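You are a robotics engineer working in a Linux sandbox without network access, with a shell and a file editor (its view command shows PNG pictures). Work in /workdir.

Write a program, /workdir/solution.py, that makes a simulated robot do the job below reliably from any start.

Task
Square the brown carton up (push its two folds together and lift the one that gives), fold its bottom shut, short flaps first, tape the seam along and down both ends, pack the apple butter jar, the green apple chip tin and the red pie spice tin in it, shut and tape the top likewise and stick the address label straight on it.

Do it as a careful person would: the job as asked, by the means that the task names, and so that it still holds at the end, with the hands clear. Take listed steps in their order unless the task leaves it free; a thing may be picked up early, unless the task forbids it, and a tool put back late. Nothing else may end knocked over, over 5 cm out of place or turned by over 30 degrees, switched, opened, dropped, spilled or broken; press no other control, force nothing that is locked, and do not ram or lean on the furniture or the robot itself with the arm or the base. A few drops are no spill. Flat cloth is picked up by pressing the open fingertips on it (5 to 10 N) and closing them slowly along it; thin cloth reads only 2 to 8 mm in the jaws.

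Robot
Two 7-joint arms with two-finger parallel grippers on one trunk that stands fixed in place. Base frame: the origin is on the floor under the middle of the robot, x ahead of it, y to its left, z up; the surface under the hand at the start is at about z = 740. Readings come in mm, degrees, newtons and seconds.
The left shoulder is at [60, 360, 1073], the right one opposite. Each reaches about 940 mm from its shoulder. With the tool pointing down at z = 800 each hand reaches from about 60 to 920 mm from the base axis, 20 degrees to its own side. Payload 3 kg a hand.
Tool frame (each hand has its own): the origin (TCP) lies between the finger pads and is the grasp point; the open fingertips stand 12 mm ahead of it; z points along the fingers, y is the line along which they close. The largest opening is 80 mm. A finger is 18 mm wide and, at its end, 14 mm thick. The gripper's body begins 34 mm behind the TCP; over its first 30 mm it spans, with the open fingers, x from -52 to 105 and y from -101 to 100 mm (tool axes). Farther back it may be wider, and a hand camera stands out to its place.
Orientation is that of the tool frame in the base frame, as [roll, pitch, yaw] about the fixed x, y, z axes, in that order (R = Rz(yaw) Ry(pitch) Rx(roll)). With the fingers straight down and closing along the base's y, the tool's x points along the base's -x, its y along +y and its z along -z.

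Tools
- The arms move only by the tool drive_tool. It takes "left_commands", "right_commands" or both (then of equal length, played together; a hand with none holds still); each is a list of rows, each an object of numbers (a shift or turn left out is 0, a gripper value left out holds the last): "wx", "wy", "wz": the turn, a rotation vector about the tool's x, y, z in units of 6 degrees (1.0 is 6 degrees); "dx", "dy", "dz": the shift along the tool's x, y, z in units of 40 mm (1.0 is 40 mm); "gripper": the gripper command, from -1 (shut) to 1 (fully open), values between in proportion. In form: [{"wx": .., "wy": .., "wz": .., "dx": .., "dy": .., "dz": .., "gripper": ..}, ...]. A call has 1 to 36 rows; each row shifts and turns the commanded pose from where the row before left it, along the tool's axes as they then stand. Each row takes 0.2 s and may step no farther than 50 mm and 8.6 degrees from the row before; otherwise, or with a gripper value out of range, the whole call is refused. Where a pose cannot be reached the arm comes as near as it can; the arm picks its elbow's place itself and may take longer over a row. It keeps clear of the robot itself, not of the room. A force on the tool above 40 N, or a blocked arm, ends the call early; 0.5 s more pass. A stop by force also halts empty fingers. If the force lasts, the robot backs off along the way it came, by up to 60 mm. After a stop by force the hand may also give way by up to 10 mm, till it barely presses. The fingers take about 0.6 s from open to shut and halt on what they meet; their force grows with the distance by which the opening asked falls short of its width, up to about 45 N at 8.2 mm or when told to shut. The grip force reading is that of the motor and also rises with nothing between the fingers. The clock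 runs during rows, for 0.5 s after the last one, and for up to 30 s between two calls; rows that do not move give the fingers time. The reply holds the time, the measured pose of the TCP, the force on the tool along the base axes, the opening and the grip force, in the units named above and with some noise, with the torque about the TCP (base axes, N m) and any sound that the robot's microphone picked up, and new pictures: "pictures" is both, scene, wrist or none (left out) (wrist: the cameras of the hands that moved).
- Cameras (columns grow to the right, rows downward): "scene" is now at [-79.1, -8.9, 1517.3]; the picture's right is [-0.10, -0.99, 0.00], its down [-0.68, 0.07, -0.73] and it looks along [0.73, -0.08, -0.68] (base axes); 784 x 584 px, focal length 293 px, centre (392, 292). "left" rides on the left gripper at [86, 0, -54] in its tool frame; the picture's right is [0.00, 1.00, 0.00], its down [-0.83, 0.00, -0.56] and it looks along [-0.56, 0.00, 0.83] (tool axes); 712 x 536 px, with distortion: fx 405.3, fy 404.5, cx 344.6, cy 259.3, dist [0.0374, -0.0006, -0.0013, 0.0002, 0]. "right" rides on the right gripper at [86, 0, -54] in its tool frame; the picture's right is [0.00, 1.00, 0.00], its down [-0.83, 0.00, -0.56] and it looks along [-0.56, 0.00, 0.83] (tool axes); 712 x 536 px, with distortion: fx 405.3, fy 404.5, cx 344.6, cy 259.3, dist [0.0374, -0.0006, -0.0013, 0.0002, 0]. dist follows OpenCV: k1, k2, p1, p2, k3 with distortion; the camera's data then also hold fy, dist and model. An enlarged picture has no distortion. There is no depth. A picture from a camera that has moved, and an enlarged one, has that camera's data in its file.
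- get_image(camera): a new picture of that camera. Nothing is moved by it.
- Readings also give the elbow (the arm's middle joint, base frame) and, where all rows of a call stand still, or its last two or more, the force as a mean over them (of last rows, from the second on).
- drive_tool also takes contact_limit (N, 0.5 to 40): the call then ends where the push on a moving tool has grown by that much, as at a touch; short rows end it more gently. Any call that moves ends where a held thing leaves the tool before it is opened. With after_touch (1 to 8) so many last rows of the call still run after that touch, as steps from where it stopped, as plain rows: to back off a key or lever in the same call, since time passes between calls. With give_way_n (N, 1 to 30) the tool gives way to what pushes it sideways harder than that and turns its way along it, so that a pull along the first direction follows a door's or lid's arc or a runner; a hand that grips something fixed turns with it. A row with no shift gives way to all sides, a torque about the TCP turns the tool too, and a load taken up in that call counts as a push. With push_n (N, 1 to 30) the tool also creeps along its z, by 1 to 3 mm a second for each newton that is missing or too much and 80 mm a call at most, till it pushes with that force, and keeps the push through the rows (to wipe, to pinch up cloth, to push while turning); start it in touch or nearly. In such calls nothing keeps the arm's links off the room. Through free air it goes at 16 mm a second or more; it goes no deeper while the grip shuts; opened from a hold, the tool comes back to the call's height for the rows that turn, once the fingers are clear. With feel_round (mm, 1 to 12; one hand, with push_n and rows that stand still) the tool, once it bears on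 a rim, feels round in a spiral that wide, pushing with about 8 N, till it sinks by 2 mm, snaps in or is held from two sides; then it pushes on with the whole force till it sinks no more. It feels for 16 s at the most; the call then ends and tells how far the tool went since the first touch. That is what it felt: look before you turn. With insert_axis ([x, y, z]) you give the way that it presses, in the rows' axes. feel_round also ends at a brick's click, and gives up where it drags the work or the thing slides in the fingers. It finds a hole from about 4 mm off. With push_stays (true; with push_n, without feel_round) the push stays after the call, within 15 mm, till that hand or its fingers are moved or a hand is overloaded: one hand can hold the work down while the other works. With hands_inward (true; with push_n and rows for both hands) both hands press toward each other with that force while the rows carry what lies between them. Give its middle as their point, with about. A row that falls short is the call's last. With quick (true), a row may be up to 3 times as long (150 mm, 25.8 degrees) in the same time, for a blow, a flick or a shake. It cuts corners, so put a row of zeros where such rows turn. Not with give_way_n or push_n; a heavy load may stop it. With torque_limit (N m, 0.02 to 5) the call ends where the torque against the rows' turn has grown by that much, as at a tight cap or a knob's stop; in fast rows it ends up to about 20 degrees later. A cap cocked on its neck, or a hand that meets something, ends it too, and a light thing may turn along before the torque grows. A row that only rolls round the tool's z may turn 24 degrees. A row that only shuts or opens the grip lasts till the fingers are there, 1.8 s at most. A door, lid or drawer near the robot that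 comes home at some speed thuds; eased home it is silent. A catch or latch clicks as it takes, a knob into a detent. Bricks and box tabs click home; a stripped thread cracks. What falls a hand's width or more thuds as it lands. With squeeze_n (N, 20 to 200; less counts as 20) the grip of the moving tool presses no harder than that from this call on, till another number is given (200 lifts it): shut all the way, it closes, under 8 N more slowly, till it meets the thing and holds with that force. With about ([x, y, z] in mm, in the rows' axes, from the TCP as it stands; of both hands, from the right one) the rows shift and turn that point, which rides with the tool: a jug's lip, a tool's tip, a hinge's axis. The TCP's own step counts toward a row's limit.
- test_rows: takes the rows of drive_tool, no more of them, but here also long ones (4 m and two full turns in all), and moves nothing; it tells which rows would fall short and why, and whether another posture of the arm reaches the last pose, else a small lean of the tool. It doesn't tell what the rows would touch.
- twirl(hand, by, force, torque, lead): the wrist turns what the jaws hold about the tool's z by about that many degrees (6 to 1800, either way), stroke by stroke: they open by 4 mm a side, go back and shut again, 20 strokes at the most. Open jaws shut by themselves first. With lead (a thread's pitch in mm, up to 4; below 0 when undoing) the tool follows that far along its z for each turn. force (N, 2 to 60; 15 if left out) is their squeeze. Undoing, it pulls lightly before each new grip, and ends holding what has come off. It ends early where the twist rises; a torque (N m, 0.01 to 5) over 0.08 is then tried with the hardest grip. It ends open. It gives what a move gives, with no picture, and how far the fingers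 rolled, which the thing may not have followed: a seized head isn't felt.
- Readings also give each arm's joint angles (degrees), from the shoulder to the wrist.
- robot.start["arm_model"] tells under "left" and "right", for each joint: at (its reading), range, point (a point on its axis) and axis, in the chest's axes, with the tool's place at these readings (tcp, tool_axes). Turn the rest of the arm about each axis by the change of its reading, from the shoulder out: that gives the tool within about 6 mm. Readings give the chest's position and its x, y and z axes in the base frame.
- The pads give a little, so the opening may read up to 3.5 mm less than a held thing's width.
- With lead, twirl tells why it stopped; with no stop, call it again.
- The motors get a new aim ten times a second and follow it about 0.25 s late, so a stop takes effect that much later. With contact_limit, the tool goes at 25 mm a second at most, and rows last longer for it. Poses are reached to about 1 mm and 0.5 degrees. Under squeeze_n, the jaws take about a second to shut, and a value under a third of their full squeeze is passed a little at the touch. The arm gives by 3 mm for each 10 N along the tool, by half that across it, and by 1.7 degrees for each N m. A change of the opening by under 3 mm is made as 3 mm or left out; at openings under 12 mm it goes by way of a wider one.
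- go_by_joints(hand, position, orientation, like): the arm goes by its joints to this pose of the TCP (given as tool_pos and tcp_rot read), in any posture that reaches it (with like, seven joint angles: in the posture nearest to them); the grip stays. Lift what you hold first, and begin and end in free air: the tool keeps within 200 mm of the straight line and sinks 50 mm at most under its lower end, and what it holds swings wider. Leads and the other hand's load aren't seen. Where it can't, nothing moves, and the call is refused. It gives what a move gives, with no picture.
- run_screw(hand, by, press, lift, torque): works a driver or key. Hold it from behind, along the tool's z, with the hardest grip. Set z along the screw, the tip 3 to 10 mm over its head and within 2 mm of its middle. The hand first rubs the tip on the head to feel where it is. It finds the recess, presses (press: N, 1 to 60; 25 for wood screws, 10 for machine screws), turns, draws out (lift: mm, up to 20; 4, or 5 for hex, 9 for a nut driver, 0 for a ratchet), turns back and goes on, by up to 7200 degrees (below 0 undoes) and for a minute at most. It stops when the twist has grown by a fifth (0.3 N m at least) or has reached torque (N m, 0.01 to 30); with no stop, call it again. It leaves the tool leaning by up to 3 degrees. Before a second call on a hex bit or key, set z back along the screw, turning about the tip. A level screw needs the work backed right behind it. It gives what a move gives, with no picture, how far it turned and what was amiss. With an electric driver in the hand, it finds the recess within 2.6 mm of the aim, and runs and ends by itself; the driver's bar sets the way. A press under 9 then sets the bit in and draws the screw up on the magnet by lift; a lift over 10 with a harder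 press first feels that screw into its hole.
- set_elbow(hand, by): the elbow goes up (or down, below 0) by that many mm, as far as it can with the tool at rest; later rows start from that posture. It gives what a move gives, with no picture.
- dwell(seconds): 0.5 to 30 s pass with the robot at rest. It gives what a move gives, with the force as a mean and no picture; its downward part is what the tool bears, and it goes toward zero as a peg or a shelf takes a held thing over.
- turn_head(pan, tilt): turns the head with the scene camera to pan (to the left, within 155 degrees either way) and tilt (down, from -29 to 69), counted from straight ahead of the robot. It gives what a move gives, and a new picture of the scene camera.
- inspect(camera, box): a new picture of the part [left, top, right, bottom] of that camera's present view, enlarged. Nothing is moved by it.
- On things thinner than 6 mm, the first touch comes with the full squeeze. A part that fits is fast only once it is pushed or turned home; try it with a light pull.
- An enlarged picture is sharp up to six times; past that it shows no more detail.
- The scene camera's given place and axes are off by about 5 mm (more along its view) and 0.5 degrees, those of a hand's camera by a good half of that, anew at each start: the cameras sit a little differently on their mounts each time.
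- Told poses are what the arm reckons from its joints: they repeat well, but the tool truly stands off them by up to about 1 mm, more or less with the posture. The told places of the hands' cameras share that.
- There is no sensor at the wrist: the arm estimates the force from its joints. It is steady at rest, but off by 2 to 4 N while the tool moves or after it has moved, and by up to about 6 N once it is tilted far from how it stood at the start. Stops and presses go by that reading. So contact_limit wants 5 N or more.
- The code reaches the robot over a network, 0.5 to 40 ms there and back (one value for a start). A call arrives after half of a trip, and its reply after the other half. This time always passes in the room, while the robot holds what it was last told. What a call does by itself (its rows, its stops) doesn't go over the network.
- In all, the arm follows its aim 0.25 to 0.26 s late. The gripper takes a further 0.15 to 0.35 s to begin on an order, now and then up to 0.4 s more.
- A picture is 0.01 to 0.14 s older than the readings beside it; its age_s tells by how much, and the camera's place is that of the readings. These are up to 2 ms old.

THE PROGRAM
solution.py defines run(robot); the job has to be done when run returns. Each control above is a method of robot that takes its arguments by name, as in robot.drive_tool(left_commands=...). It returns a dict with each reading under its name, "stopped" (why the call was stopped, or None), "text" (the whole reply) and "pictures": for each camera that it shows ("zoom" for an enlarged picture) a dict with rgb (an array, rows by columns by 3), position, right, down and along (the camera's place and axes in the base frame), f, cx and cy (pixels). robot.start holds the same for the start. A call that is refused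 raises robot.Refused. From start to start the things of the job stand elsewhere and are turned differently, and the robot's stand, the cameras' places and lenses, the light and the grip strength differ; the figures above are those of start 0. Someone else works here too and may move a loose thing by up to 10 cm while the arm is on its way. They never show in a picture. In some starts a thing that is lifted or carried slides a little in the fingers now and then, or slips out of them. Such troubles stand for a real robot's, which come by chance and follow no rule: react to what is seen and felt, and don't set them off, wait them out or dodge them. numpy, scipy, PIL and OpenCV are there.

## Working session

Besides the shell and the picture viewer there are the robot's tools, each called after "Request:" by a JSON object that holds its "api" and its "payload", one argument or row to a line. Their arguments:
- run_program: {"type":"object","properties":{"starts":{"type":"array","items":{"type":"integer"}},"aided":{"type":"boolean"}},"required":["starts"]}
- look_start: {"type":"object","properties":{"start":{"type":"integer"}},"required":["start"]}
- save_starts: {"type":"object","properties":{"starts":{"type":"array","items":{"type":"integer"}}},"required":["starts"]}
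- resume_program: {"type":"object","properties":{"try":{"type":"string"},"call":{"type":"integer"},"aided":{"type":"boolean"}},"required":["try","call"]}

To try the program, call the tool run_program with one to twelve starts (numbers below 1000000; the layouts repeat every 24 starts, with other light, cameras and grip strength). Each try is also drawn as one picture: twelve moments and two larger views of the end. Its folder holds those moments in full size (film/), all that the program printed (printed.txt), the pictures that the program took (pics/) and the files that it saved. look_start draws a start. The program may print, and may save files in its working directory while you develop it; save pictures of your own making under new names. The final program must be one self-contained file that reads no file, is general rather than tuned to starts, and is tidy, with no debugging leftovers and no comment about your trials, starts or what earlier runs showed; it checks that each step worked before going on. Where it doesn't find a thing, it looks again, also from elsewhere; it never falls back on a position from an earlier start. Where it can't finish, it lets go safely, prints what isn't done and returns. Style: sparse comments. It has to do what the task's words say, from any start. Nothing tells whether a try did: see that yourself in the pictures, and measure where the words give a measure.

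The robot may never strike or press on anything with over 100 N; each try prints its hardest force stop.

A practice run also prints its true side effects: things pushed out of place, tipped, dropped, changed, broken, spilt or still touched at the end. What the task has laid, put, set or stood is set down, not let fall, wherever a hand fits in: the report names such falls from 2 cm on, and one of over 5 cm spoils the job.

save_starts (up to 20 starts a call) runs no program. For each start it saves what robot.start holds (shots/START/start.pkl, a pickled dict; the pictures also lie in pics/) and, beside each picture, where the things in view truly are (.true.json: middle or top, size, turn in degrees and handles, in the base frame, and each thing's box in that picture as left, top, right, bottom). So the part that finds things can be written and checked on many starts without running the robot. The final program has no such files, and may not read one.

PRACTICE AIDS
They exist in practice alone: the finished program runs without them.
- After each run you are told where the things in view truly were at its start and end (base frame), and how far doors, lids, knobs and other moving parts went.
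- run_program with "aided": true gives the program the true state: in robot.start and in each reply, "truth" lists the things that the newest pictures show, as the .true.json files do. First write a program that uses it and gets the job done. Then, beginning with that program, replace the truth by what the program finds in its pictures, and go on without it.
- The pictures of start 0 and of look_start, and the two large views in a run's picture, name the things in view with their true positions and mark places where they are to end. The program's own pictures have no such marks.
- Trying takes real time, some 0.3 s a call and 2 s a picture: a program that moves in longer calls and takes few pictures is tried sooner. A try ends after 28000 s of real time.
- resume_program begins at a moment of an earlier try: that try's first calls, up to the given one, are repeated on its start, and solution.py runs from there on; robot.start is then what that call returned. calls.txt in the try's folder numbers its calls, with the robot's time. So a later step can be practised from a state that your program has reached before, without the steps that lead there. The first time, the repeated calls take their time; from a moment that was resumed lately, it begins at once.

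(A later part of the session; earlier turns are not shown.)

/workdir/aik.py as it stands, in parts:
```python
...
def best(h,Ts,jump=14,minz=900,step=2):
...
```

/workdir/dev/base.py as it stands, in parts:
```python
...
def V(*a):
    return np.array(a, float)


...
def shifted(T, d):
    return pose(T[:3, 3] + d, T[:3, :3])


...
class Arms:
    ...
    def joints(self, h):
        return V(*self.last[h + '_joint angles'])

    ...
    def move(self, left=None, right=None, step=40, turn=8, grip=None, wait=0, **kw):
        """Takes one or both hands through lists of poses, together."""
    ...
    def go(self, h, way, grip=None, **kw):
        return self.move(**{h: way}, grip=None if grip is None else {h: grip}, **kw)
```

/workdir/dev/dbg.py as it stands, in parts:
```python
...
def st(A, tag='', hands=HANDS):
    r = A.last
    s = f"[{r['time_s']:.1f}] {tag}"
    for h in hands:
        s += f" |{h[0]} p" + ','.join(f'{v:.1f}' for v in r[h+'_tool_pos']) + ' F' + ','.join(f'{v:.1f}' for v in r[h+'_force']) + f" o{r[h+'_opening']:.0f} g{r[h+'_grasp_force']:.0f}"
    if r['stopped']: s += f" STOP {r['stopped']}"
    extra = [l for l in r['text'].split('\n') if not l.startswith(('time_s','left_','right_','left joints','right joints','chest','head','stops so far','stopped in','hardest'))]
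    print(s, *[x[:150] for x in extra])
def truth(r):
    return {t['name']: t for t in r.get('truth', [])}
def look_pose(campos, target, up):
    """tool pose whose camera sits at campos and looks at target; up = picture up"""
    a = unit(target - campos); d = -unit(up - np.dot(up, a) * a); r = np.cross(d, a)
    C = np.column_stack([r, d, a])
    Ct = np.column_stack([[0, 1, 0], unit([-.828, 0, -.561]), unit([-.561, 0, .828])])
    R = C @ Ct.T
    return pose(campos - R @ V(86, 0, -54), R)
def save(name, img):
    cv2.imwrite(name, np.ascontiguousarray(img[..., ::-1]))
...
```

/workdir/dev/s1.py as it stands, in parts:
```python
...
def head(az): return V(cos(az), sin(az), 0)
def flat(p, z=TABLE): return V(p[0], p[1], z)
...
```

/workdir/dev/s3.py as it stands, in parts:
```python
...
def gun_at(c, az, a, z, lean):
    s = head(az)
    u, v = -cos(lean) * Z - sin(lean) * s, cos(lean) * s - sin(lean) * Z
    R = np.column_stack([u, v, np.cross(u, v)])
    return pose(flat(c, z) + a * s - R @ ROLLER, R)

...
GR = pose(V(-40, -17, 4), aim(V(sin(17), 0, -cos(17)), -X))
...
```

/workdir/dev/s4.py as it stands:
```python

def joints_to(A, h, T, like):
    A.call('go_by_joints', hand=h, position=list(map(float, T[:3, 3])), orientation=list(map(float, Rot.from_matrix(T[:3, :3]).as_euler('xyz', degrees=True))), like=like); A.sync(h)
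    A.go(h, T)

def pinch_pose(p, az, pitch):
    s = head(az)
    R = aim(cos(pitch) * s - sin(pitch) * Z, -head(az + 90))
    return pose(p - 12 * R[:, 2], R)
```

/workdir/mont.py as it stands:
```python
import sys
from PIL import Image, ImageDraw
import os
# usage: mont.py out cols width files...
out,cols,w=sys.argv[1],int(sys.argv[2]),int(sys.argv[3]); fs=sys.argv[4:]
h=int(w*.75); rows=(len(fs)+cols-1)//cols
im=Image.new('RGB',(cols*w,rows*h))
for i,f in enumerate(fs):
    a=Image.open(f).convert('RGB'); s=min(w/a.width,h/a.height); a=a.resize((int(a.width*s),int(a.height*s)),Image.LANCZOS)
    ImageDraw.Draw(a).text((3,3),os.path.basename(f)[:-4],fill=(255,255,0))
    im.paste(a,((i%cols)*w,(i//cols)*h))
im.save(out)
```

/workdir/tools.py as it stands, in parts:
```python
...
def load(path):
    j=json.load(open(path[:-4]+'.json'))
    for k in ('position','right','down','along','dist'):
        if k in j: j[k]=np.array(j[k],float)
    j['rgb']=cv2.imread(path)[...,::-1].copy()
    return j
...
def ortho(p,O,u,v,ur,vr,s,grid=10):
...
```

Request:
{"api": "resume_program", "payload": {
  "try": "037_start3",
  "call": 368,
  "aided": true
}}

```text
start 3: the program ran to its end; ended at 648 s after 18 calls; force stops 0; side effects: parcel label is still touched; picture: runs/038_start3/film.png
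truly, at the start (base frame, mm): brown carton middle [680.0, 110.0, 742.0], turned -90.0 degrees; apple butter jar middle [656.0, 328.0, 773.0], turned -22.0 degrees; brown carton inside top [635.0, 110.0, 813.0], turned -90.0 degrees; green apple chip tin middle [789.0, 412.0, 775.0], turned -95.0 degrees; red pie spice tin middle [800.0, 318.0, 767.0], turned -48.0 degrees; address label middle [600.0, -240.0, 815.0], turned -90.0 degrees; label feeder middle [626.0, -240.0, 777.0], turned -90.0 degrees; brown carton right bottom flap middle [598.0, -60.0, 744.0], turned to -0.0 degrees (shut 90.0, open 0.0); brown carton back bottom flap middle [594.0, -30.0, 751.0], turned to 0.0 degrees (shut 90.0, open 0.0); brown carton right wall middle [680.0, -60.0, 744.0], turned to 2.0 degrees (shut 90.0, open 0.0); brown carton back wall middle [680.0, -30.0, 751.0], turned to 178.0 degrees (shut 90.0, open 0.0); brown carton right top flap middle [762.0, -60.0, 744.0], turned to -0.0 degrees (shut 90.0, open 0.0); brown carton back top flap middle [766.0, -30.0, 751.0], turned to 0.0 degrees (shut 90.0, open 0.0); red tape gun middle [729.0, -376.0, 769.0], turned 10.0 degrees; brown carton front bottom flap middle [594.0, 110.0, 742.0], turned to 0.0 degrees (shut 90.0, open 0.0); brown carton left bottom flap middle [598.0, 140.0, 748.0], turned to 0.0 degrees (shut 90.0, open 0.0)
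truly, at the end (base frame, mm): brown carton middle [588.0, 26.0, 792.0], turned 162.0 degrees; apple butter jar middle [667.0, 71.0, 780.0], turned -21.0 degrees; green apple chip tin middle [804.0, 409.0, 775.0], turned -96.0 degrees; address label middle [628.0, -240.0, 892.0], turned -90.0 degrees; brown carton front top flap middle [599.0, 59.0, 843.0], turned to 90.3 degrees (shut 90.0, open 0.0); label feeder middle [626.0, -240.0, 777.0], turned -90.0 degrees; brown carton left top flap middle [673.0, 74.0, 839.0], turned to 90.0 degrees (shut 90.0, open 0.0); brown carton right top flap middle [547.0, 114.0, 839.0], turned to 90.0 degrees (shut 90.0, open 0.0); brown carton back top flap middle [621.0, 128.0, 843.0], turned to 90.3 degrees (shut 90.0, open 0.0); brown carton front bottom flap middle [599.0, 59.0, 742.0], turned to 90.0 degrees (shut 90.0, open 0.0); brown carton right wall middle [513.0, 125.0, 792.0], turned to 89.9 degrees (shut 90.0, open 0.0); brown carton back wall middle [632.0, 162.0, 792.0], turned to 90.1 degrees (shut 90.0, open 0.0); red tape gun middle [743.0, -428.0, 769.0], turned 10.0 degrees
truly, parts that move: brown carton right bottom flap turns from 90 (shut) to 0 (open) degrees: -0 at the start, -0 to -0 on the way, -0 at the end; brown carton back bottom flap turns from 90 (shut) to 0 (open) degrees: 0 at the start, 0 to 0 on the way, 0 at the end; brown carton right wall turns from 90 (shut) to 0 (open) degrees: 2 at the start, 2 to 89.9 on the way, 89.9 at the end; brown carton back wall turns from 90 (shut) to 0 (open) degrees: 178 at the start, 90.1 to 178 on the way, 90.1 at the end; brown carton right top flap turns from 90 (shut) to 0 (open) degrees: -0 at the start, -0 to 90 on the way, 90 at the end; brown carton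 back top flap turns from 90 (shut) to 0 (open) degrees: 0 at the start, 0 to 90.3 on the way, 90.3 at the end; brown carton front bottom flap turns from 90 (shut) to 0 (open) degrees: 0 at the start, 0 to 90 on the way, 90 at the end; brown carton left bottom flap turns from 90 (shut) to 0 (open) degrees: 0 at the start, 0 to 0 on the way, 0 at the end
[ -23.6   -9.9   34.8  145.9 -138.2    6.3   59.8]
[638.3] q0 |r p549.9,-239.6,823.5 F1.6,-0.4,1.0 o36 g0
{'name': 'address label', 'centre': [600.0, -240.0, 815.0], 'size': [76.0, 114.0, 0.0], 'yaw': -90.0, 'tilt': 0, 'foot_top_z': [814.0, 816.0]}
[ -21.4   21.9   33.1  140.  -149.9   31.4   61.3]
[640.0] q1 |r p549.1,-240.0,830.2 F-5.4,-2.9,16.1 o4 g30
{'name': 'address label', 'centre': [602.0, -240.0, 822.0], 'size': [76.0, 114.0, 0.0], 'yaw': -90.0, 'tilt': 0, 'foot_top_z': [815.0, 830.0]}
[642.2] q2 |r p561.3,-239.4,850.8 F0.9,-0.8,-1.4 o0 g30
{'name': 'address label', 'centre': [610.0, -239.0, 834.0], 'size': [76.0, 114.0, 0.0], 'yaw': -90.0, 'tilt': 16, 'foot_top_z': [815.0, 853.0]}
[643.9] q3 |r p569.9,-239.7,872.0 F1.2,-1.1,0.0 o0 g30
{'name': 'address label', 'centre': [616.0, -240.0, 844.0], 'size': [76.0, 114.0, 0.0], 'yaw': -90.0, 'tilt': 31, 'foot_top_z': [815.0, 874.0]}
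[646.1] q4 |r p580.8,-239.5,900.1 F1.0,-1.4,-1.1 o0 g30
{'name': 'address label', 'centre': [616.0, -239.0, 859.0], 'size': [76.0, 114.0, 0.0], 'yaw': -90.0, 'tilt': 50, 'foot_top_z': [815.0, 902.0]}
[648.1] q5 |r p595.3,-240.1,936.1 F0.5,0.9,-0.8 o0 g30
{'name': 'address label', 'centre': [628.0, -240.0, 892.0], 'size': [76.0, 114.0, 0.0], 'yaw': -90.0, 'tilt': 55, 'foot_top_z': [847.0, 938.0]}
```

```bash
cd /workdir; d=runs/038_start3; python3 mont.py v/a.png 4 480 $d/q?.png
```

```text
(no output)
```

View /workdir/v/a.png

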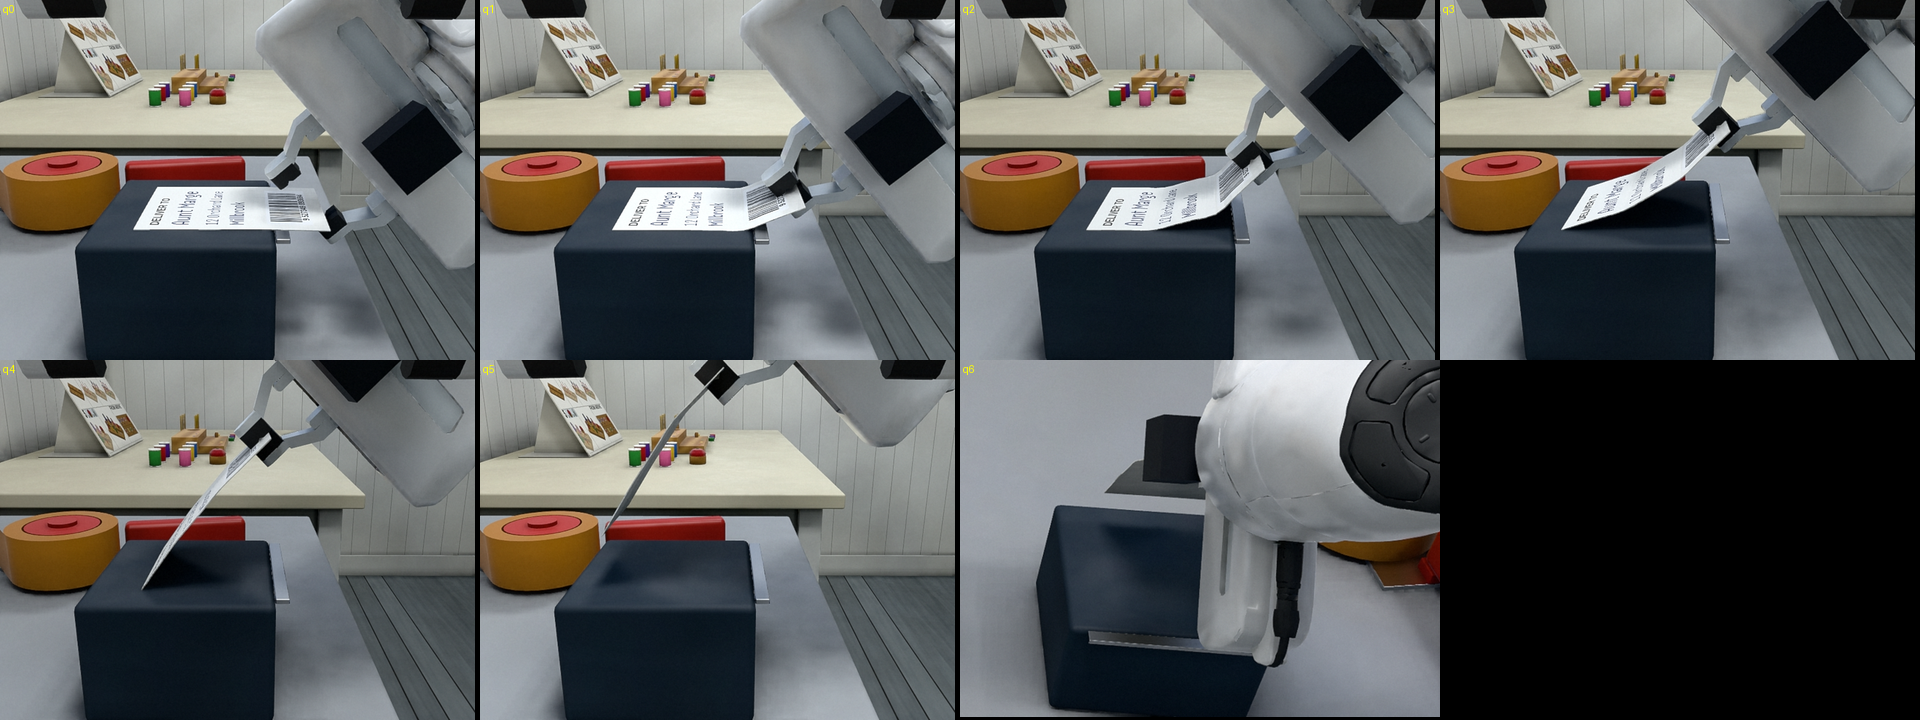

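```bash
cd /workdir/dev
tail -3 ../runs/038_start3/calls.txt; cat > r.py <<'EOF'
def run(robot):
    A = Arms(robot)
    A.scene = robot.get_image(camera='scene')['pictures']['scene']
    c, az, top = V(610, 94, 740), -18, 846
    s, b = head(az), head(az + 90)
    m = flat(c, top) - 29 * b
    F = m + 57 * s
    def P(x, z, pitch=40): return pinch_pose(F + x * s + z * Z, az, pitch)
    A.go('left', [shifted(A.aimed['left'], 100 * Z), shifted(A.aimed['left'], V(0, 200, 100)), look_pose(m + 270 * b + 90 * Z, m + 20 * Z, -Z)])
    def shot(n):
        st(A, n, ['right']); r = robot.inspect(camera='left', box=[186, 130, 526, 385]); save(n + '.png', r['pictures']['zoom']['rgb'][::-1, ::-1])
        t = truth(r); print({k: t.get('address label', {}).get(k) for k in ('centre', 'yaw', 'tilt', 'foot_top_z')}, t.get('brown carton', {}).get('centre'))
    A.go('right', [shifted(A.aimed['right'], 50 * Z), P(-57, 120), P(-57, 85)], step=25, wait=3); shot('q0'); print(A.joints('right'), m)
    A.go('right', [P(-57, 76), P(-68, 66)], step=4, wait=1); shot('q1')
    A.go('right', [P(-80, 47)], step=5, wait=1); shot('q2')
    A.go('right', [P(-89, 27), P(-93, 17)], step=5, wait=1); shot('q3')
    A.move(grip={'right': 24}, wait=3); shot('q4')
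    A.go('right', [P(-105, 19)], step=3, wait=1); shot('q5')
    A.go('right', [P(-125, 22)], step=3, wait=1); shot('q6')
    A.go('right', [P(-140, 60)], step=10, wait=3); shot('q7')
EOF
./mk.sh base.py dbg.py s1.py s2.py s3.py s4.py r.py
```

```text
384 648.1 s drive_tool
385 648.1 s inspect
386 648.1 s inspect
```

Request:
{"api": "resume_program", "payload": {
  "try": "038_start3",
  "call": 386,
  "aided": true
}}

```text
start 3: the program ran to its end; ended at 669 s after 18 calls; force stops 0; side effects: none; picture: runs/039_start3/film.png
truly, at the start (base frame, mm): brown carton middle [680.0, 110.0, 742.0], turned -90.0 degrees; apple butter jar middle [656.0, 328.0, 773.0], turned -22.0 degrees; brown carton inside top [635.0, 110.0, 813.0], turned -90.0 degrees; green apple chip tin middle [789.0, 412.0, 775.0], turned -95.0 degrees; red pie spice tin middle [800.0, 318.0, 767.0], turned -48.0 degrees; address label middle [600.0, -240.0, 815.0], turned -90.0 degrees; label feeder middle [626.0, -240.0, 777.0], turned -90.0 degrees; brown carton right bottom flap middle [598.0, -60.0, 744.0], turned to -0.0 degrees (shut 90.0, open 0.0); brown carton back bottom flap middle [594.0, -30.0, 751.0], turned to 0.0 degrees (shut 90.0, open 0.0); brown carton right wall middle [680.0, -60.0, 744.0], turned to 2.0 degrees (shut 90.0, open 0.0); brown carton back wall middle [680.0, -30.0, 751.0], turned to 178.0 degrees (shut 90.0, open 0.0); brown carton right top flap middle [762.0, -60.0, 744.0], turned to -0.0 degrees (shut 90.0, open 0.0); brown carton back top flap middle [766.0, -30.0, 751.0], turned to 0.0 degrees (shut 90.0, open 0.0); red tape gun middle [729.0, -376.0, 769.0], turned 10.0 degrees; brown carton front bottom flap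 middle [594.0, 110.0, 742.0], turned to 0.0 degrees (shut 90.0, open 0.0); brown carton left bottom flap middle [598.0, 140.0, 748.0], turned to 0.0 degrees (shut 90.0, open 0.0)
truly, at the end (base frame, mm): brown carton middle [572.0, 30.0, 792.0], turned 161.0 degrees; green apple chip tin middle [804.0, 409.0, 775.0], turned -96.0 degrees; address label middle [592.0, 68.0, 846.0], turned -109.0 degrees; brown carton right top flap middle [533.0, 120.0, 839.0], turned to 89.9 degrees (shut 90.0, open 0.0); brown carton front top flap middle [584.0, 64.0, 843.0], turned to 90.3 degrees (shut 90.0, open 0.0); brown carton back top flap middle [608.0, 132.0, 843.0], turned to 90.3 degrees (shut 90.0, open 0.0); brown carton right wall middle [499.0, 132.0, 792.0], turned to 89.9 degrees (shut 90.0, open 0.0); brown carton left top flap middle [658.0, 76.0, 839.0], turned to 89.9 degrees (shut 90.0, open 0.0); brown carton right bottom flap middle [533.0, 120.0, 745.0], turned to 89.7 degrees (shut 90.0, open 0.0); brown carton back wall middle [619.0, 166.0, 792.0], turned to 90.1 degrees (shut 90.0, open 0.0); brown carton front bottom flap middle [584.0, 64.0, 742.0], turned to 90.0 degrees (shut 90.0, open 0.0); brown carton left wall middle [692.0, 64.0, 792.0], turned to 89.9 degrees (shut 90.0, open 0.0); label feeder middle [627.0, -240.0, 777.0], turned -90.0 degrees
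truly, parts that move: brown carton right bottom flap turns from 90 (shut) to 0 (open) degrees: -0 at the start, -0 to 89.7 on the way, 89.7 at the end; brown carton back bottom flap turns from 90 (shut) to 0 (open) degrees: 0 at the start, 0 to 0 on the way, 0 at the end; brown carton right wall turns from 90 (shut) to 0 (open) degrees: 2 at the start, 2 to 89.9 on the way, 89.9 at the end; brown carton back wall turns from 90 (shut) to 0 (open) degrees: 178 at the start, 90.1 to 178 on the way, 90.1 at the end; brown carton right top flap turns from 90 (shut) to 0 (open) degrees: -0 at the start, -0 to 90 on the way, 89.9 at the end; brown carton back top flap turns from 90 (shut) to 0 (open) degrees: 0 at the start, 0 to 90.3 on the way, 90.3 at the end; brown carton front bottom flap turns from 90 (shut) to 0 (open) degrees: 0 at the start, 0 to 90 on the way, 90 at the end; brown carton left bottom flap turns from 90 (shut) to 0 (open) degrees: 0 at the start, 0 to 0 on the way, 0 at the end
[655.6] q0 |r p592.7,69.2,938.9 F2.1,-0.8,-0.4 o0 g30
{'centre': [628.0, 57.0, 896.0], 'yaw': -108.0, 'tilt': 51, 'foot_top_z': [854.0, 939.0]} [588.0, 26.0, 792.0]
[ 14.6  33.3  37.3 106.3 -87.   60.6  30.3] [601.   66.4 846. ]
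[657.7] q1 |r p581.9,72.3,919.3 F1.9,0.7,0.3 o0 g30
{'centre': [623.0, 59.0, 882.0], 'yaw': -108.0, 'tilt': 42, 'foot_top_z': [844.0, 919.0]} [588.0, 26.0, 792.0]
[659.5] q2 |r p570.0,76.3,900.7 F0.3,-1.3,-0.8 o0 g30
{'centre': [617.0, 61.0, 873.0], 'yaw': -108.0, 'tilt': 29, 'foot_top_z': [844.0, 901.0]} [588.0, 26.0, 792.0]
[661.8] q3 |r p558.6,80.4,870.4 F1.8,-1.2,0.3 o0 g30
{'centre': [608.0, 64.0, 857.0], 'yaw': -108.0, 'tilt': 1, 'foot_top_z': [845.0, 870.0]} [585.0, 27.0, 792.0]
[663.4] q4 |r p559.3,80.5,872.3 F1.4,-1.2,3.5 o24 g0
{'centre': [605.0, 65.0, 854.0], 'yaw': -108.0, 'tilt': 4, 'foot_top_z': [845.0, 863.0]} [584.0, 27.0, 792.0]
[665.1] q5 |r p546.7,84.4,872.8 F1.3,-1.8,0.7 o24 g0
{'centre': [593.0, 68.0, 854.0], 'yaw': -109.0, 'tilt': 9, 'foot_top_z': [845.0, 863.0]} [572.0, 30.0, 792.0]
[667.3] q6 |r p527.7,90.2,875.6 F1.3,1.1,-0.1 o24 g0
{'centre': [592.0, 68.0, 846.0], 'yaw': -109.0, 'tilt': 1, 'foot_top_z': [845.0, 847.0]} [572.0, 30.0, 792.0]
[669.5] q7 |r p513.3,94.9,913.2 F1.5,-0.7,0.9 o24 g0
{'centre': [592.0, 68.0, 846.0], 'yaw': -109.0, 'tilt': 1, 'foot_top_z': [845.0, 847.0]} [572.0, 30.0, 792.0]
```

```bash
cd /workdir; d=runs/039_start3; python3 mont.py v/a.png 4 480 $d/q?.png
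```

```text
(no output)
```

View /workdir/v/a.png

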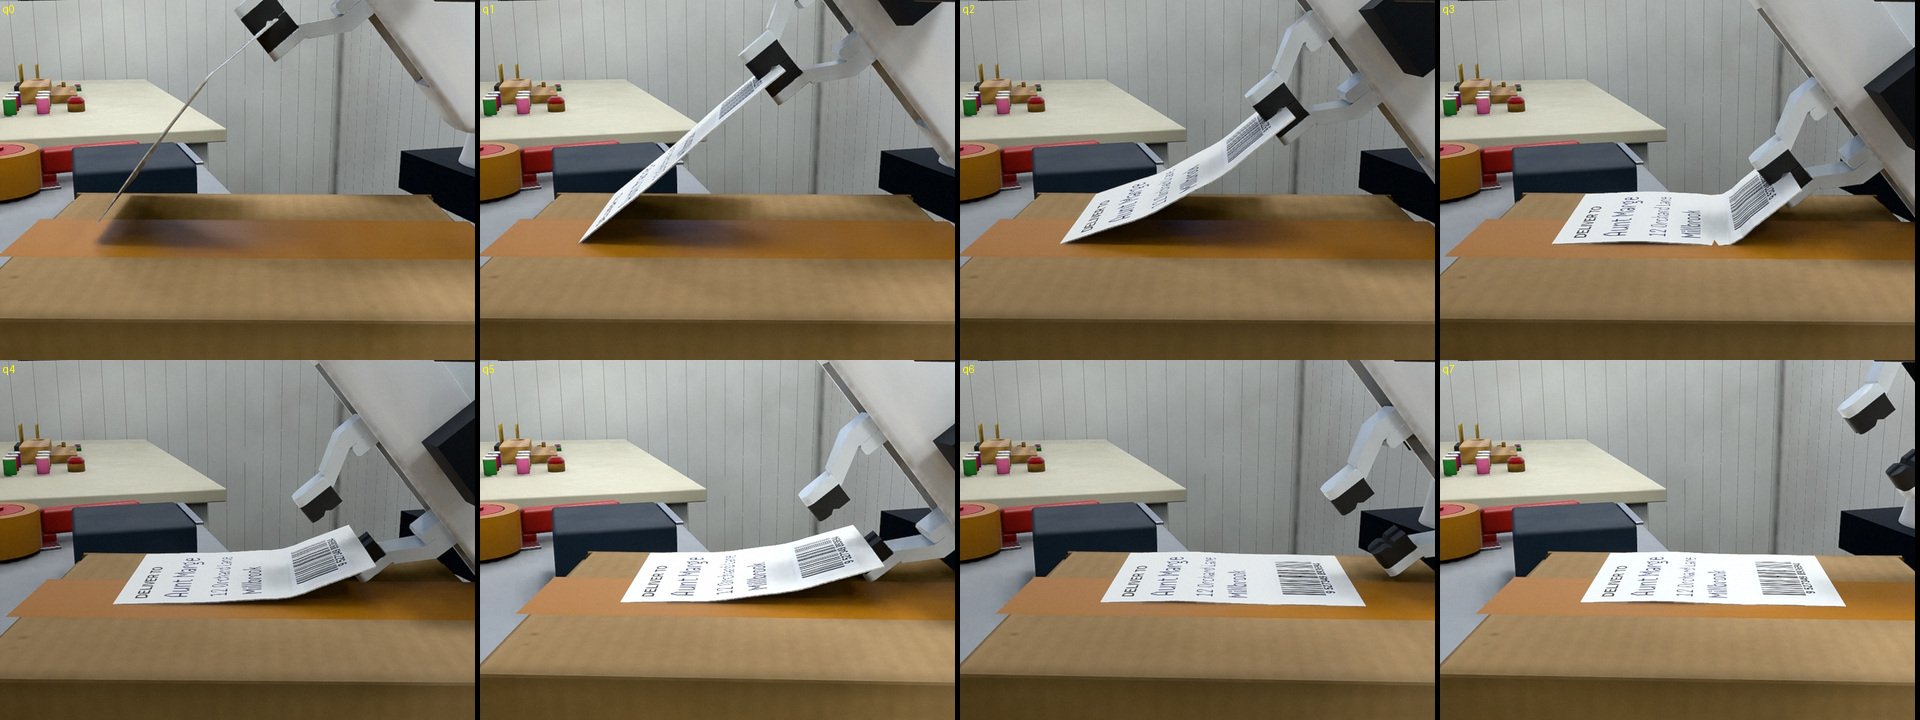

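```bash
cd /workdir
cat > t5.py <<'EOF'
from aik import *
np.set_printoptions(precision=0,suppress=True,linewidth=200)
def path(c,az,top,l0,l1):
    def P(a,z,l): return gun_at(c,az,a,z,l)@GR
    return [P(128,top+20,l0),P(125,top-55,l0),P(112,top,l0),P(104,top+10,l0),P(0,top+10,l0),P(-100,top+10,0),P(-110,top+5,l1/2),P(-112,top-5,l1),P(-112,top-60,l1),P(-114,top-60,-35),P(-135,top-55,-35)]
if __name__=='__main__':
  for x in (560,620,680):
    for az in (15,0,-15,-30,-45,-60):
        s=''
        for y in (-100,-50,0,50,100,150):
            s+='  '+'/'.join('%3.0f'%best('right',path(V(x,y,740),az,top,5,-55),step=3,jump=18)[0] for top in (915,846))
        print(x,'%4d'%az,s,flush=True)
EOF
time python3 t5.py
```

```text
560   15     5/  7    5/  8   13/ 18   22/ 26    9/ 13   -1/ -1
560    0     3/ -1   16/ 20   23/ 24   17/ 17   11/ 11    6/  6
560  -15     5/  6   -1/ -1   -1/ -1   -1/ -1   -1/ -1   -1/ -1
560  -30    -1/ -1   -1/ -1   -1/ -1    3/ -1    6/  0   10/  4
560  -45    10/  4   15/  6   19/  7   19/  8   19/  8   18/  8
560  -60    17/  7   14/  6   12/  7   11/  2    9/ -1    9/ -1
620   15     1/  9   -1/ -1   -1/ -1   -1/ -1   -1/ -1   -1/ -1
620    0    20/ 24   32/ 18   29/ 32   23/ 26   13/ 16   -1/ -1
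620  -15    15/ 15    6/  6   -1/ -1   -1/ -1   -1/ -1   -1/ -1
620  -30    -1/ -1   -1/ -1   -1/ -1   -1/ -1    2/ -1    6/ -1
620  -45     4/ -1    9/  4   14/  7   19/  8   20/ 10   22/ 11
620  -60    19/  8   17/  8   15/  8   13/  5   12/  2   11/  1
680   15    -1/ -1   -1/ -1   -1/ -1   -1/ -1   -1/ -1   -1/ -1
680    0    -1/  1   -1/ -1   -1/ -1   -1/ -1   -1/ -1   -1/ -1
680  -15    22/ 22   14/ 14    7/  7    2/  2   -1/ -1   -1/ -1
680  -30    -1/ -1   -1/ -1   -1/ -1   -1/ -1   -1/ -1    2/ -1
680  -45     1/ -1    5/ -1    9/  4   14/  8   21/ 11   25/ 13
680  -60    19/  8   19/  9   18/  9   16/  7   15/  5   14/  5
real	0m12.674s
user	0m12.475s
sys	0m0.320s
```

```bash
cd /workdir; cat > t6.py <<'EOF'
from t5 import *
for x in (580,600,620,640,660):
    for az in (10,5,0,-5,-10):
        s=''
        for y in (-75,-50,-25,0,25,50,75,100):
            s+='  '+'/'.join('%3.0f'%best('right',path(V(x,y,740),az,top,5,-55),step=2,jump=18)[0] for top in (915,846))
        print(x,'%4d'%az,s,flush=True)
for c,az in ((V(600,0,740),2),(V(640,0,740),-4)):
  for top in (915,846): print(best('right',path(c,az,top,5,-55),step=2,jump=18)[2])
EOF
time python3 t6.py
```

```text
580   10     6/ 10    9/ 14   16/ 23   26/ 31   26/ 30   23/ 26   18/ 22   11/ 15
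580    5    10/ 15   17/ 22   25/ 29   32/ 35   34/ 35   31/ 32   28/ 29   24/ 25
580    0    17/ 21   24/ 27   28/ 28   27/ 28   24/ 24   20/ 20   17/ 17   14/ 14
580   -5    21/ 23   21/ 22   20/ 20   16/ 16   12/ 12    9/  9    6/  6    3/  1
580  -10    16/ 16   12/ 12    8/  8    4/  4    1/  1   -1/ -1   -1/ -1   -1/ -1
600   10    13/ 15   16/ 19   22/ 26   20/ 24   16/ 20    9/ 14   -1/  6   -1/ -1
600    5    14/ 20   22/ 27   30/ 34   29/ 32   26/ 30   23/ 26   18/ 22   12/ 16
600    0    22/ 26   28/ 32   32/ 33   31/ 31   27/ 27   23/ 23   20/ 20   17/ 17
600   -5    26/ 27   26/ 26   23/ 23   19/ 19   15/ 15   12/ 12    9/  9    6/  6
600  -10    19/ 20   15/ 15   11/ 11    7/  7    4/  4    1/  1   -1/ -1   -1/ -1
620   10    16/ 20   13/ 18    9/ 14    2/  9   -1/  0   -1/ -1   -1/ -1   -1/ -1
620    5    19/ 24   25/ 28   23/ 26   20/ 23   16/ 20   10/ 15   -1/  7   -1/ -1
620    0    27/ 31   32/ 36   31/ 34   29/ 32   26/ 30   23/ 26   19/ 23   13/ 17
620   -5    30/ 31   30/ 30   26/ 26   22/ 22   18/ 18   15/ 15   12/ 12    9/  9
620  -10    22/ 22   18/ 18   14/ 14   10/ 10    7/  7    4/  4    1/  1   -1/ -1
640   10    -1/  2   -1/ -1   -1/ -1   -1/ -1   -1/ -1   -1/ -1   -1/ -1   -1/ -1
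640    5    15/ 19   12/ 17    8/ 14    1/  9   -1/  0   -1/ -1   -1/ -1   -1/ -1
640    0    26/ 29   24/ 28   22/ 26   20/ 23   16/ 20   11/ 15    1/  8   -1/ -1
640   -5    34/ 36   32/ 33   28/ 28   24/ 24   21/ 21   18/ 17   15/ 15   12/ 12
640  -10    25/ 25   20/ 20   16/ 16   13/ 13   10/ 10    7/  7    4/  4    2/  2
660   10    -1/ -1   -1/ -1   -1/ -1   -1/ -1   -1/ -1   -1/ -1   -1/ -1   -1/ -1
660    5    -1/ -1   -1/ -1   -1/ -1   -1/ -1   -1/ -1   -1/ -1   -1/ -1   -1/ -1
660    0    15/ 19   12/ 17    8/ 13    2/  8   -1/  1   -1/ -1   -1/ -1   -1/ -1
660   -5    26/ 29   24/ 28   22/ 26   20/ 23   16/ 20   12/ 16    4/ 10   -1/ -1
660  -10    27/ 27   23/ 23   19/ 19   16/ 15   12/ 12   10/  9    7/  7    5/  4
[[ -10.   49.   41.   69.   48.   61.   85.  345. -355. 1233.  703. -200. 1189.]
 [  -8.   52.   36.   72.   53.   59.   77.  353. -351. 1217.  703. -197. 1126.]
 [ -16.   49.   48.   76.   45.   56.   83.  342. -376. 1237.  687. -200. 1172.]
 [ -17.   48.   49.   78.   46.   56.   83.  336. -379. 1247.  679. -200. 1182.]
 [ -39.   41.   71.  106.   49.   43.   77.  285. -441. 1296.  578. -201. 1191.]
 [ -62.   30.   94.  129.   67.   39.   61.  203. -457. 1350.  463. -199. 1209.]
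 [ -71.   49.  114.  146.   83.   10.   17.  203. -541. 1304.  354. -190. 1211.]
 [ -81.   39.  119.  157.  128.   27.  -49.  158. -514. 1344.  308. -200. 1163.]
 [ -69.   39.  102.  157.  129.   32.  -59.  201. -503. 1331.  323. -203. 1108.]
 [ -62.   60.  101.  145.  115.    5.  -35.  257. -554. 1246.  382. -193. 1159.]
 [ -65.   56.  104.  148.  119.    8.  -35.  238. -552. 1268.  361. -194. 1164.]]
[[ -13.   56.   47.   71.   43.   56.   81.  359. -369. 1204.  704. -199. 1126.]
 [ -13.   61.   45.   72.   44.   54.   75.  370. -369. 1174.  704. -196. 1059.]
 [ -20.   59.   55.   78.   36.   50.   81.  360. -395. 1197.  688. -199. 1106.]
 [ -21.   57.   57.   81.   37.   49.   81.  355. -401. 1207.  680. -200. 1116.]
 [ -36.   47.   68.  108.   47.   39.   71.  309. -447. 1265.  581. -199. 1130.]
 [ -52.   33.   82.  130.   70.   36.   51.  237. -454. 1330.  472. -195. 1152.]
 [ -64.   49.  101.  145.   96.   14.   -3.  233. -527. 1294.  379. -188. 1159.]
 [ -65.   41.   97.  156.  129.   32.  -63.  218. -507. 1318.  329. -204. 1094.]
 [ -54.   47.   80.  154.  127.   34.  -73.  267. -507. 1279.  343. -208. 1036.]
 [ -56.   64.   88.  144.  119.    8.  -49.  287. -550. 1211.  404. -196. 1088.]
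 [ -58.   61.   90.  147.  123.   11.  -51.  276. -549. 1228.  385. -198. 1092.]]
[[ -13.   56.   49.   63.   38.   55.   91.  359. -364. 1205.  720. -213. 1180.]
 [ -12.   59.   46.   66.   43.   53.   83.  366. -366. 1188.  719. -209. 1117.]
 [ -18.   56.   55.   71.   36.   50.   89.  356. -385. 1209.  704. -211. 1163.]
 [ -19.   54.   56.   73.   37.   49.   89.  350. -390. 1219.  697. -210. 1173.]
 [ -36.   43.   69.  102.   48.   38.   79.  298. -435. 1284.  596. -199. 1188.]
 [ -53.   25.   85.  123.   74.   37.   59.  211. -425. 1355.  485. -183. 1211.]
 [ -64.   43.  108.  138.   99.   10.    5.  217. -502. 1322.  390. -164. 1222.]
 [ -87.   22.  126.  152.  136.   37.  -43.  131. -427. 1385.  320. -165. 1161.]
 [ -65.   20.  101.  152.  137.   44.  -51.  173. -409. 1375.  331. -169. 1108.]
 [ -59.   38.   97.  141.  121.   21.  -27.  226. -480. 1327.  392. -166. 1158.]
 [ -62.   37.  102.  144.  125.   21.  -29.  214. -481. 1334.  374. -166. 1163.]]
[[ -15.   62.   53.   66.   34.   51.   87.  370. -377. 1176.  721. -211. 1117.]
 [ -13.   66.   48.   66.   40.   50.   79.  377. -369. 1152.  721. -207. 1054.]
 [ -15.   59.   49.   72.   42.   50.   81.  364. -378. 1192.  707. -207. 1106.]
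 [ -17.   57.   50.   75.   42.   49.   81.  359. -384. 1202.  699. -207. 1116.]
 [ -30.   44.   60.  102.   55.   39.   69.  313. -423. 1270.  602. -195. 1132.]
 [ -43.   31.   74.  124.   77.   35.   49.  247. -428. 1332.  494. -180. 1154.]
 [ -56.   45.   95.  137.  110.   13.  -13.  251. -496. 1301.  415. -166. 1164.]
 [ -57.   23.   93.  152.  137.   44.  -55.  194. -416. 1366.  337. -171. 1095.]
 [ -44.   41.   75.  149.  136.   40.  -73.  275. -459. 1297.  363. -180. 1036.]
 [ -50.   53.   84.  138.  127.   17.  -49.  290. -505. 1254.  424. -175. 1088.]
 [ -51.   51.   85.  141.  131.   19.  -51.  281. -503. 1266.  406. -174. 1092.]]
real	0m37.495s
user	0m36.496s
sys	0m1.112s
```

```bash
cd /workdir
d=runs/036_start0/pics; python3 mont.py v/a.png 3 640 $d/002_scene.png $d/003_zoom.png $d/004_zoom.png $d/009_left.png $d/014_left.png $d/017_left.png; cat $d/003_zoom.json $d/009_left.json
```

```text
{"position": [-80.1, -0.2, 1514.5], "right": [-0.0015, -1.0, 0.0], "down": [-0.7071, 0.001, -0.7071], "along": [0.7071, -0.001, -0.7071], "f": 1044.8, "cx": 768.6, "cy": 308.6, "age_s": 0.028}{"position": [482.8, -102.8, 1090.4], "right": [0.0013, 1.0, 0.0001], "down": [0.8282, -0.0011, 0.5604], "along": [0.5604, -0.0007, -0.8282], "f": 405.3, "cx": 344.6, "cy": 259.3, "fy": 404.5, "dist": [0.0374, -0.0006, -0.0013, 0.0002, 0], "model": "radial", "age_s": 0.031}
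```

View /workdir/v/a.png

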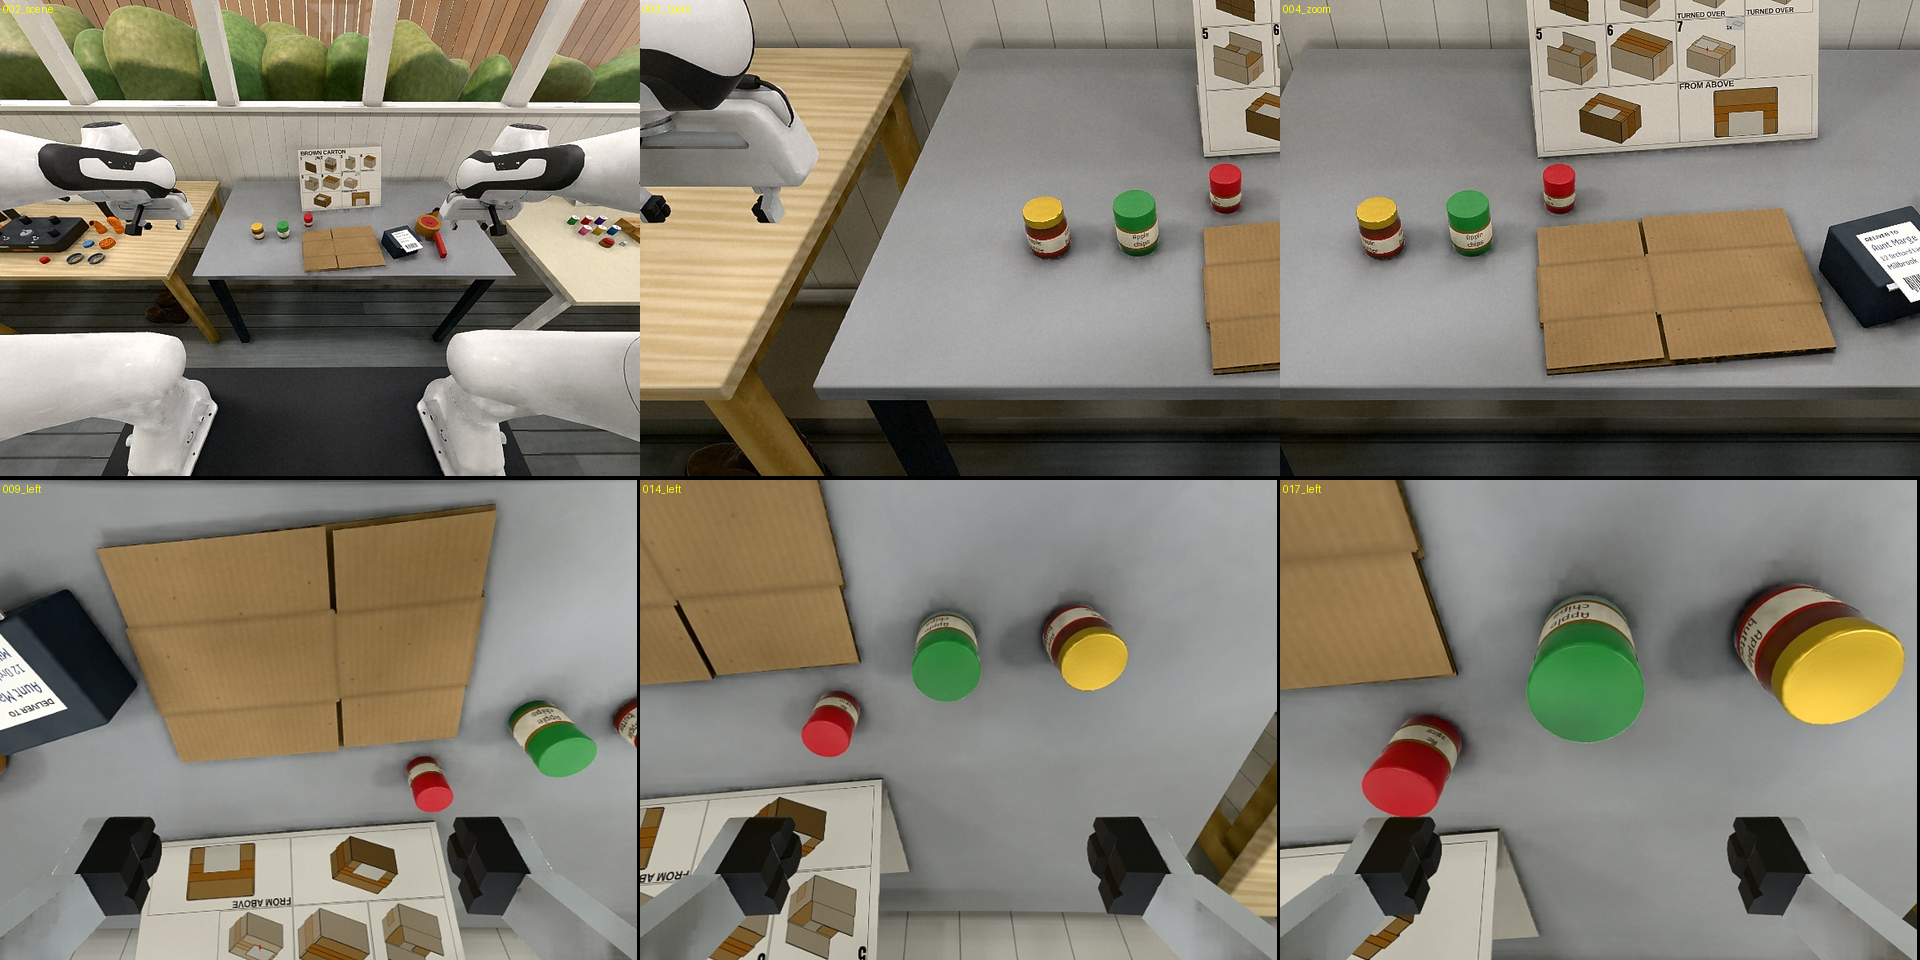

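```bash
cd /workdir; python3 - <<'EOF'
from tools import *
ims=[]
for i in range(24):
    p=load(f'shots/{i}/pics/000_scene.png')
    im=ortho(p,[0,0,740],[0,-1,0],[1,0,0],(-800,900),(200,1200),.28,0)
    cv2.putText(im,str(i),(3,14),0,.5,(255,255,0))
    for x in (400,500,600): cv2.line(im,(0,int((1200-x)*.28)),(12,int((1200-x)*.28)),(0,255,255))
    ims.append(im)
save('v/a.png',np.vstack([np.hstack(ims[i:i+4]) for i in range(0,24,4)]))
EOF
```

```text
(no output)
```

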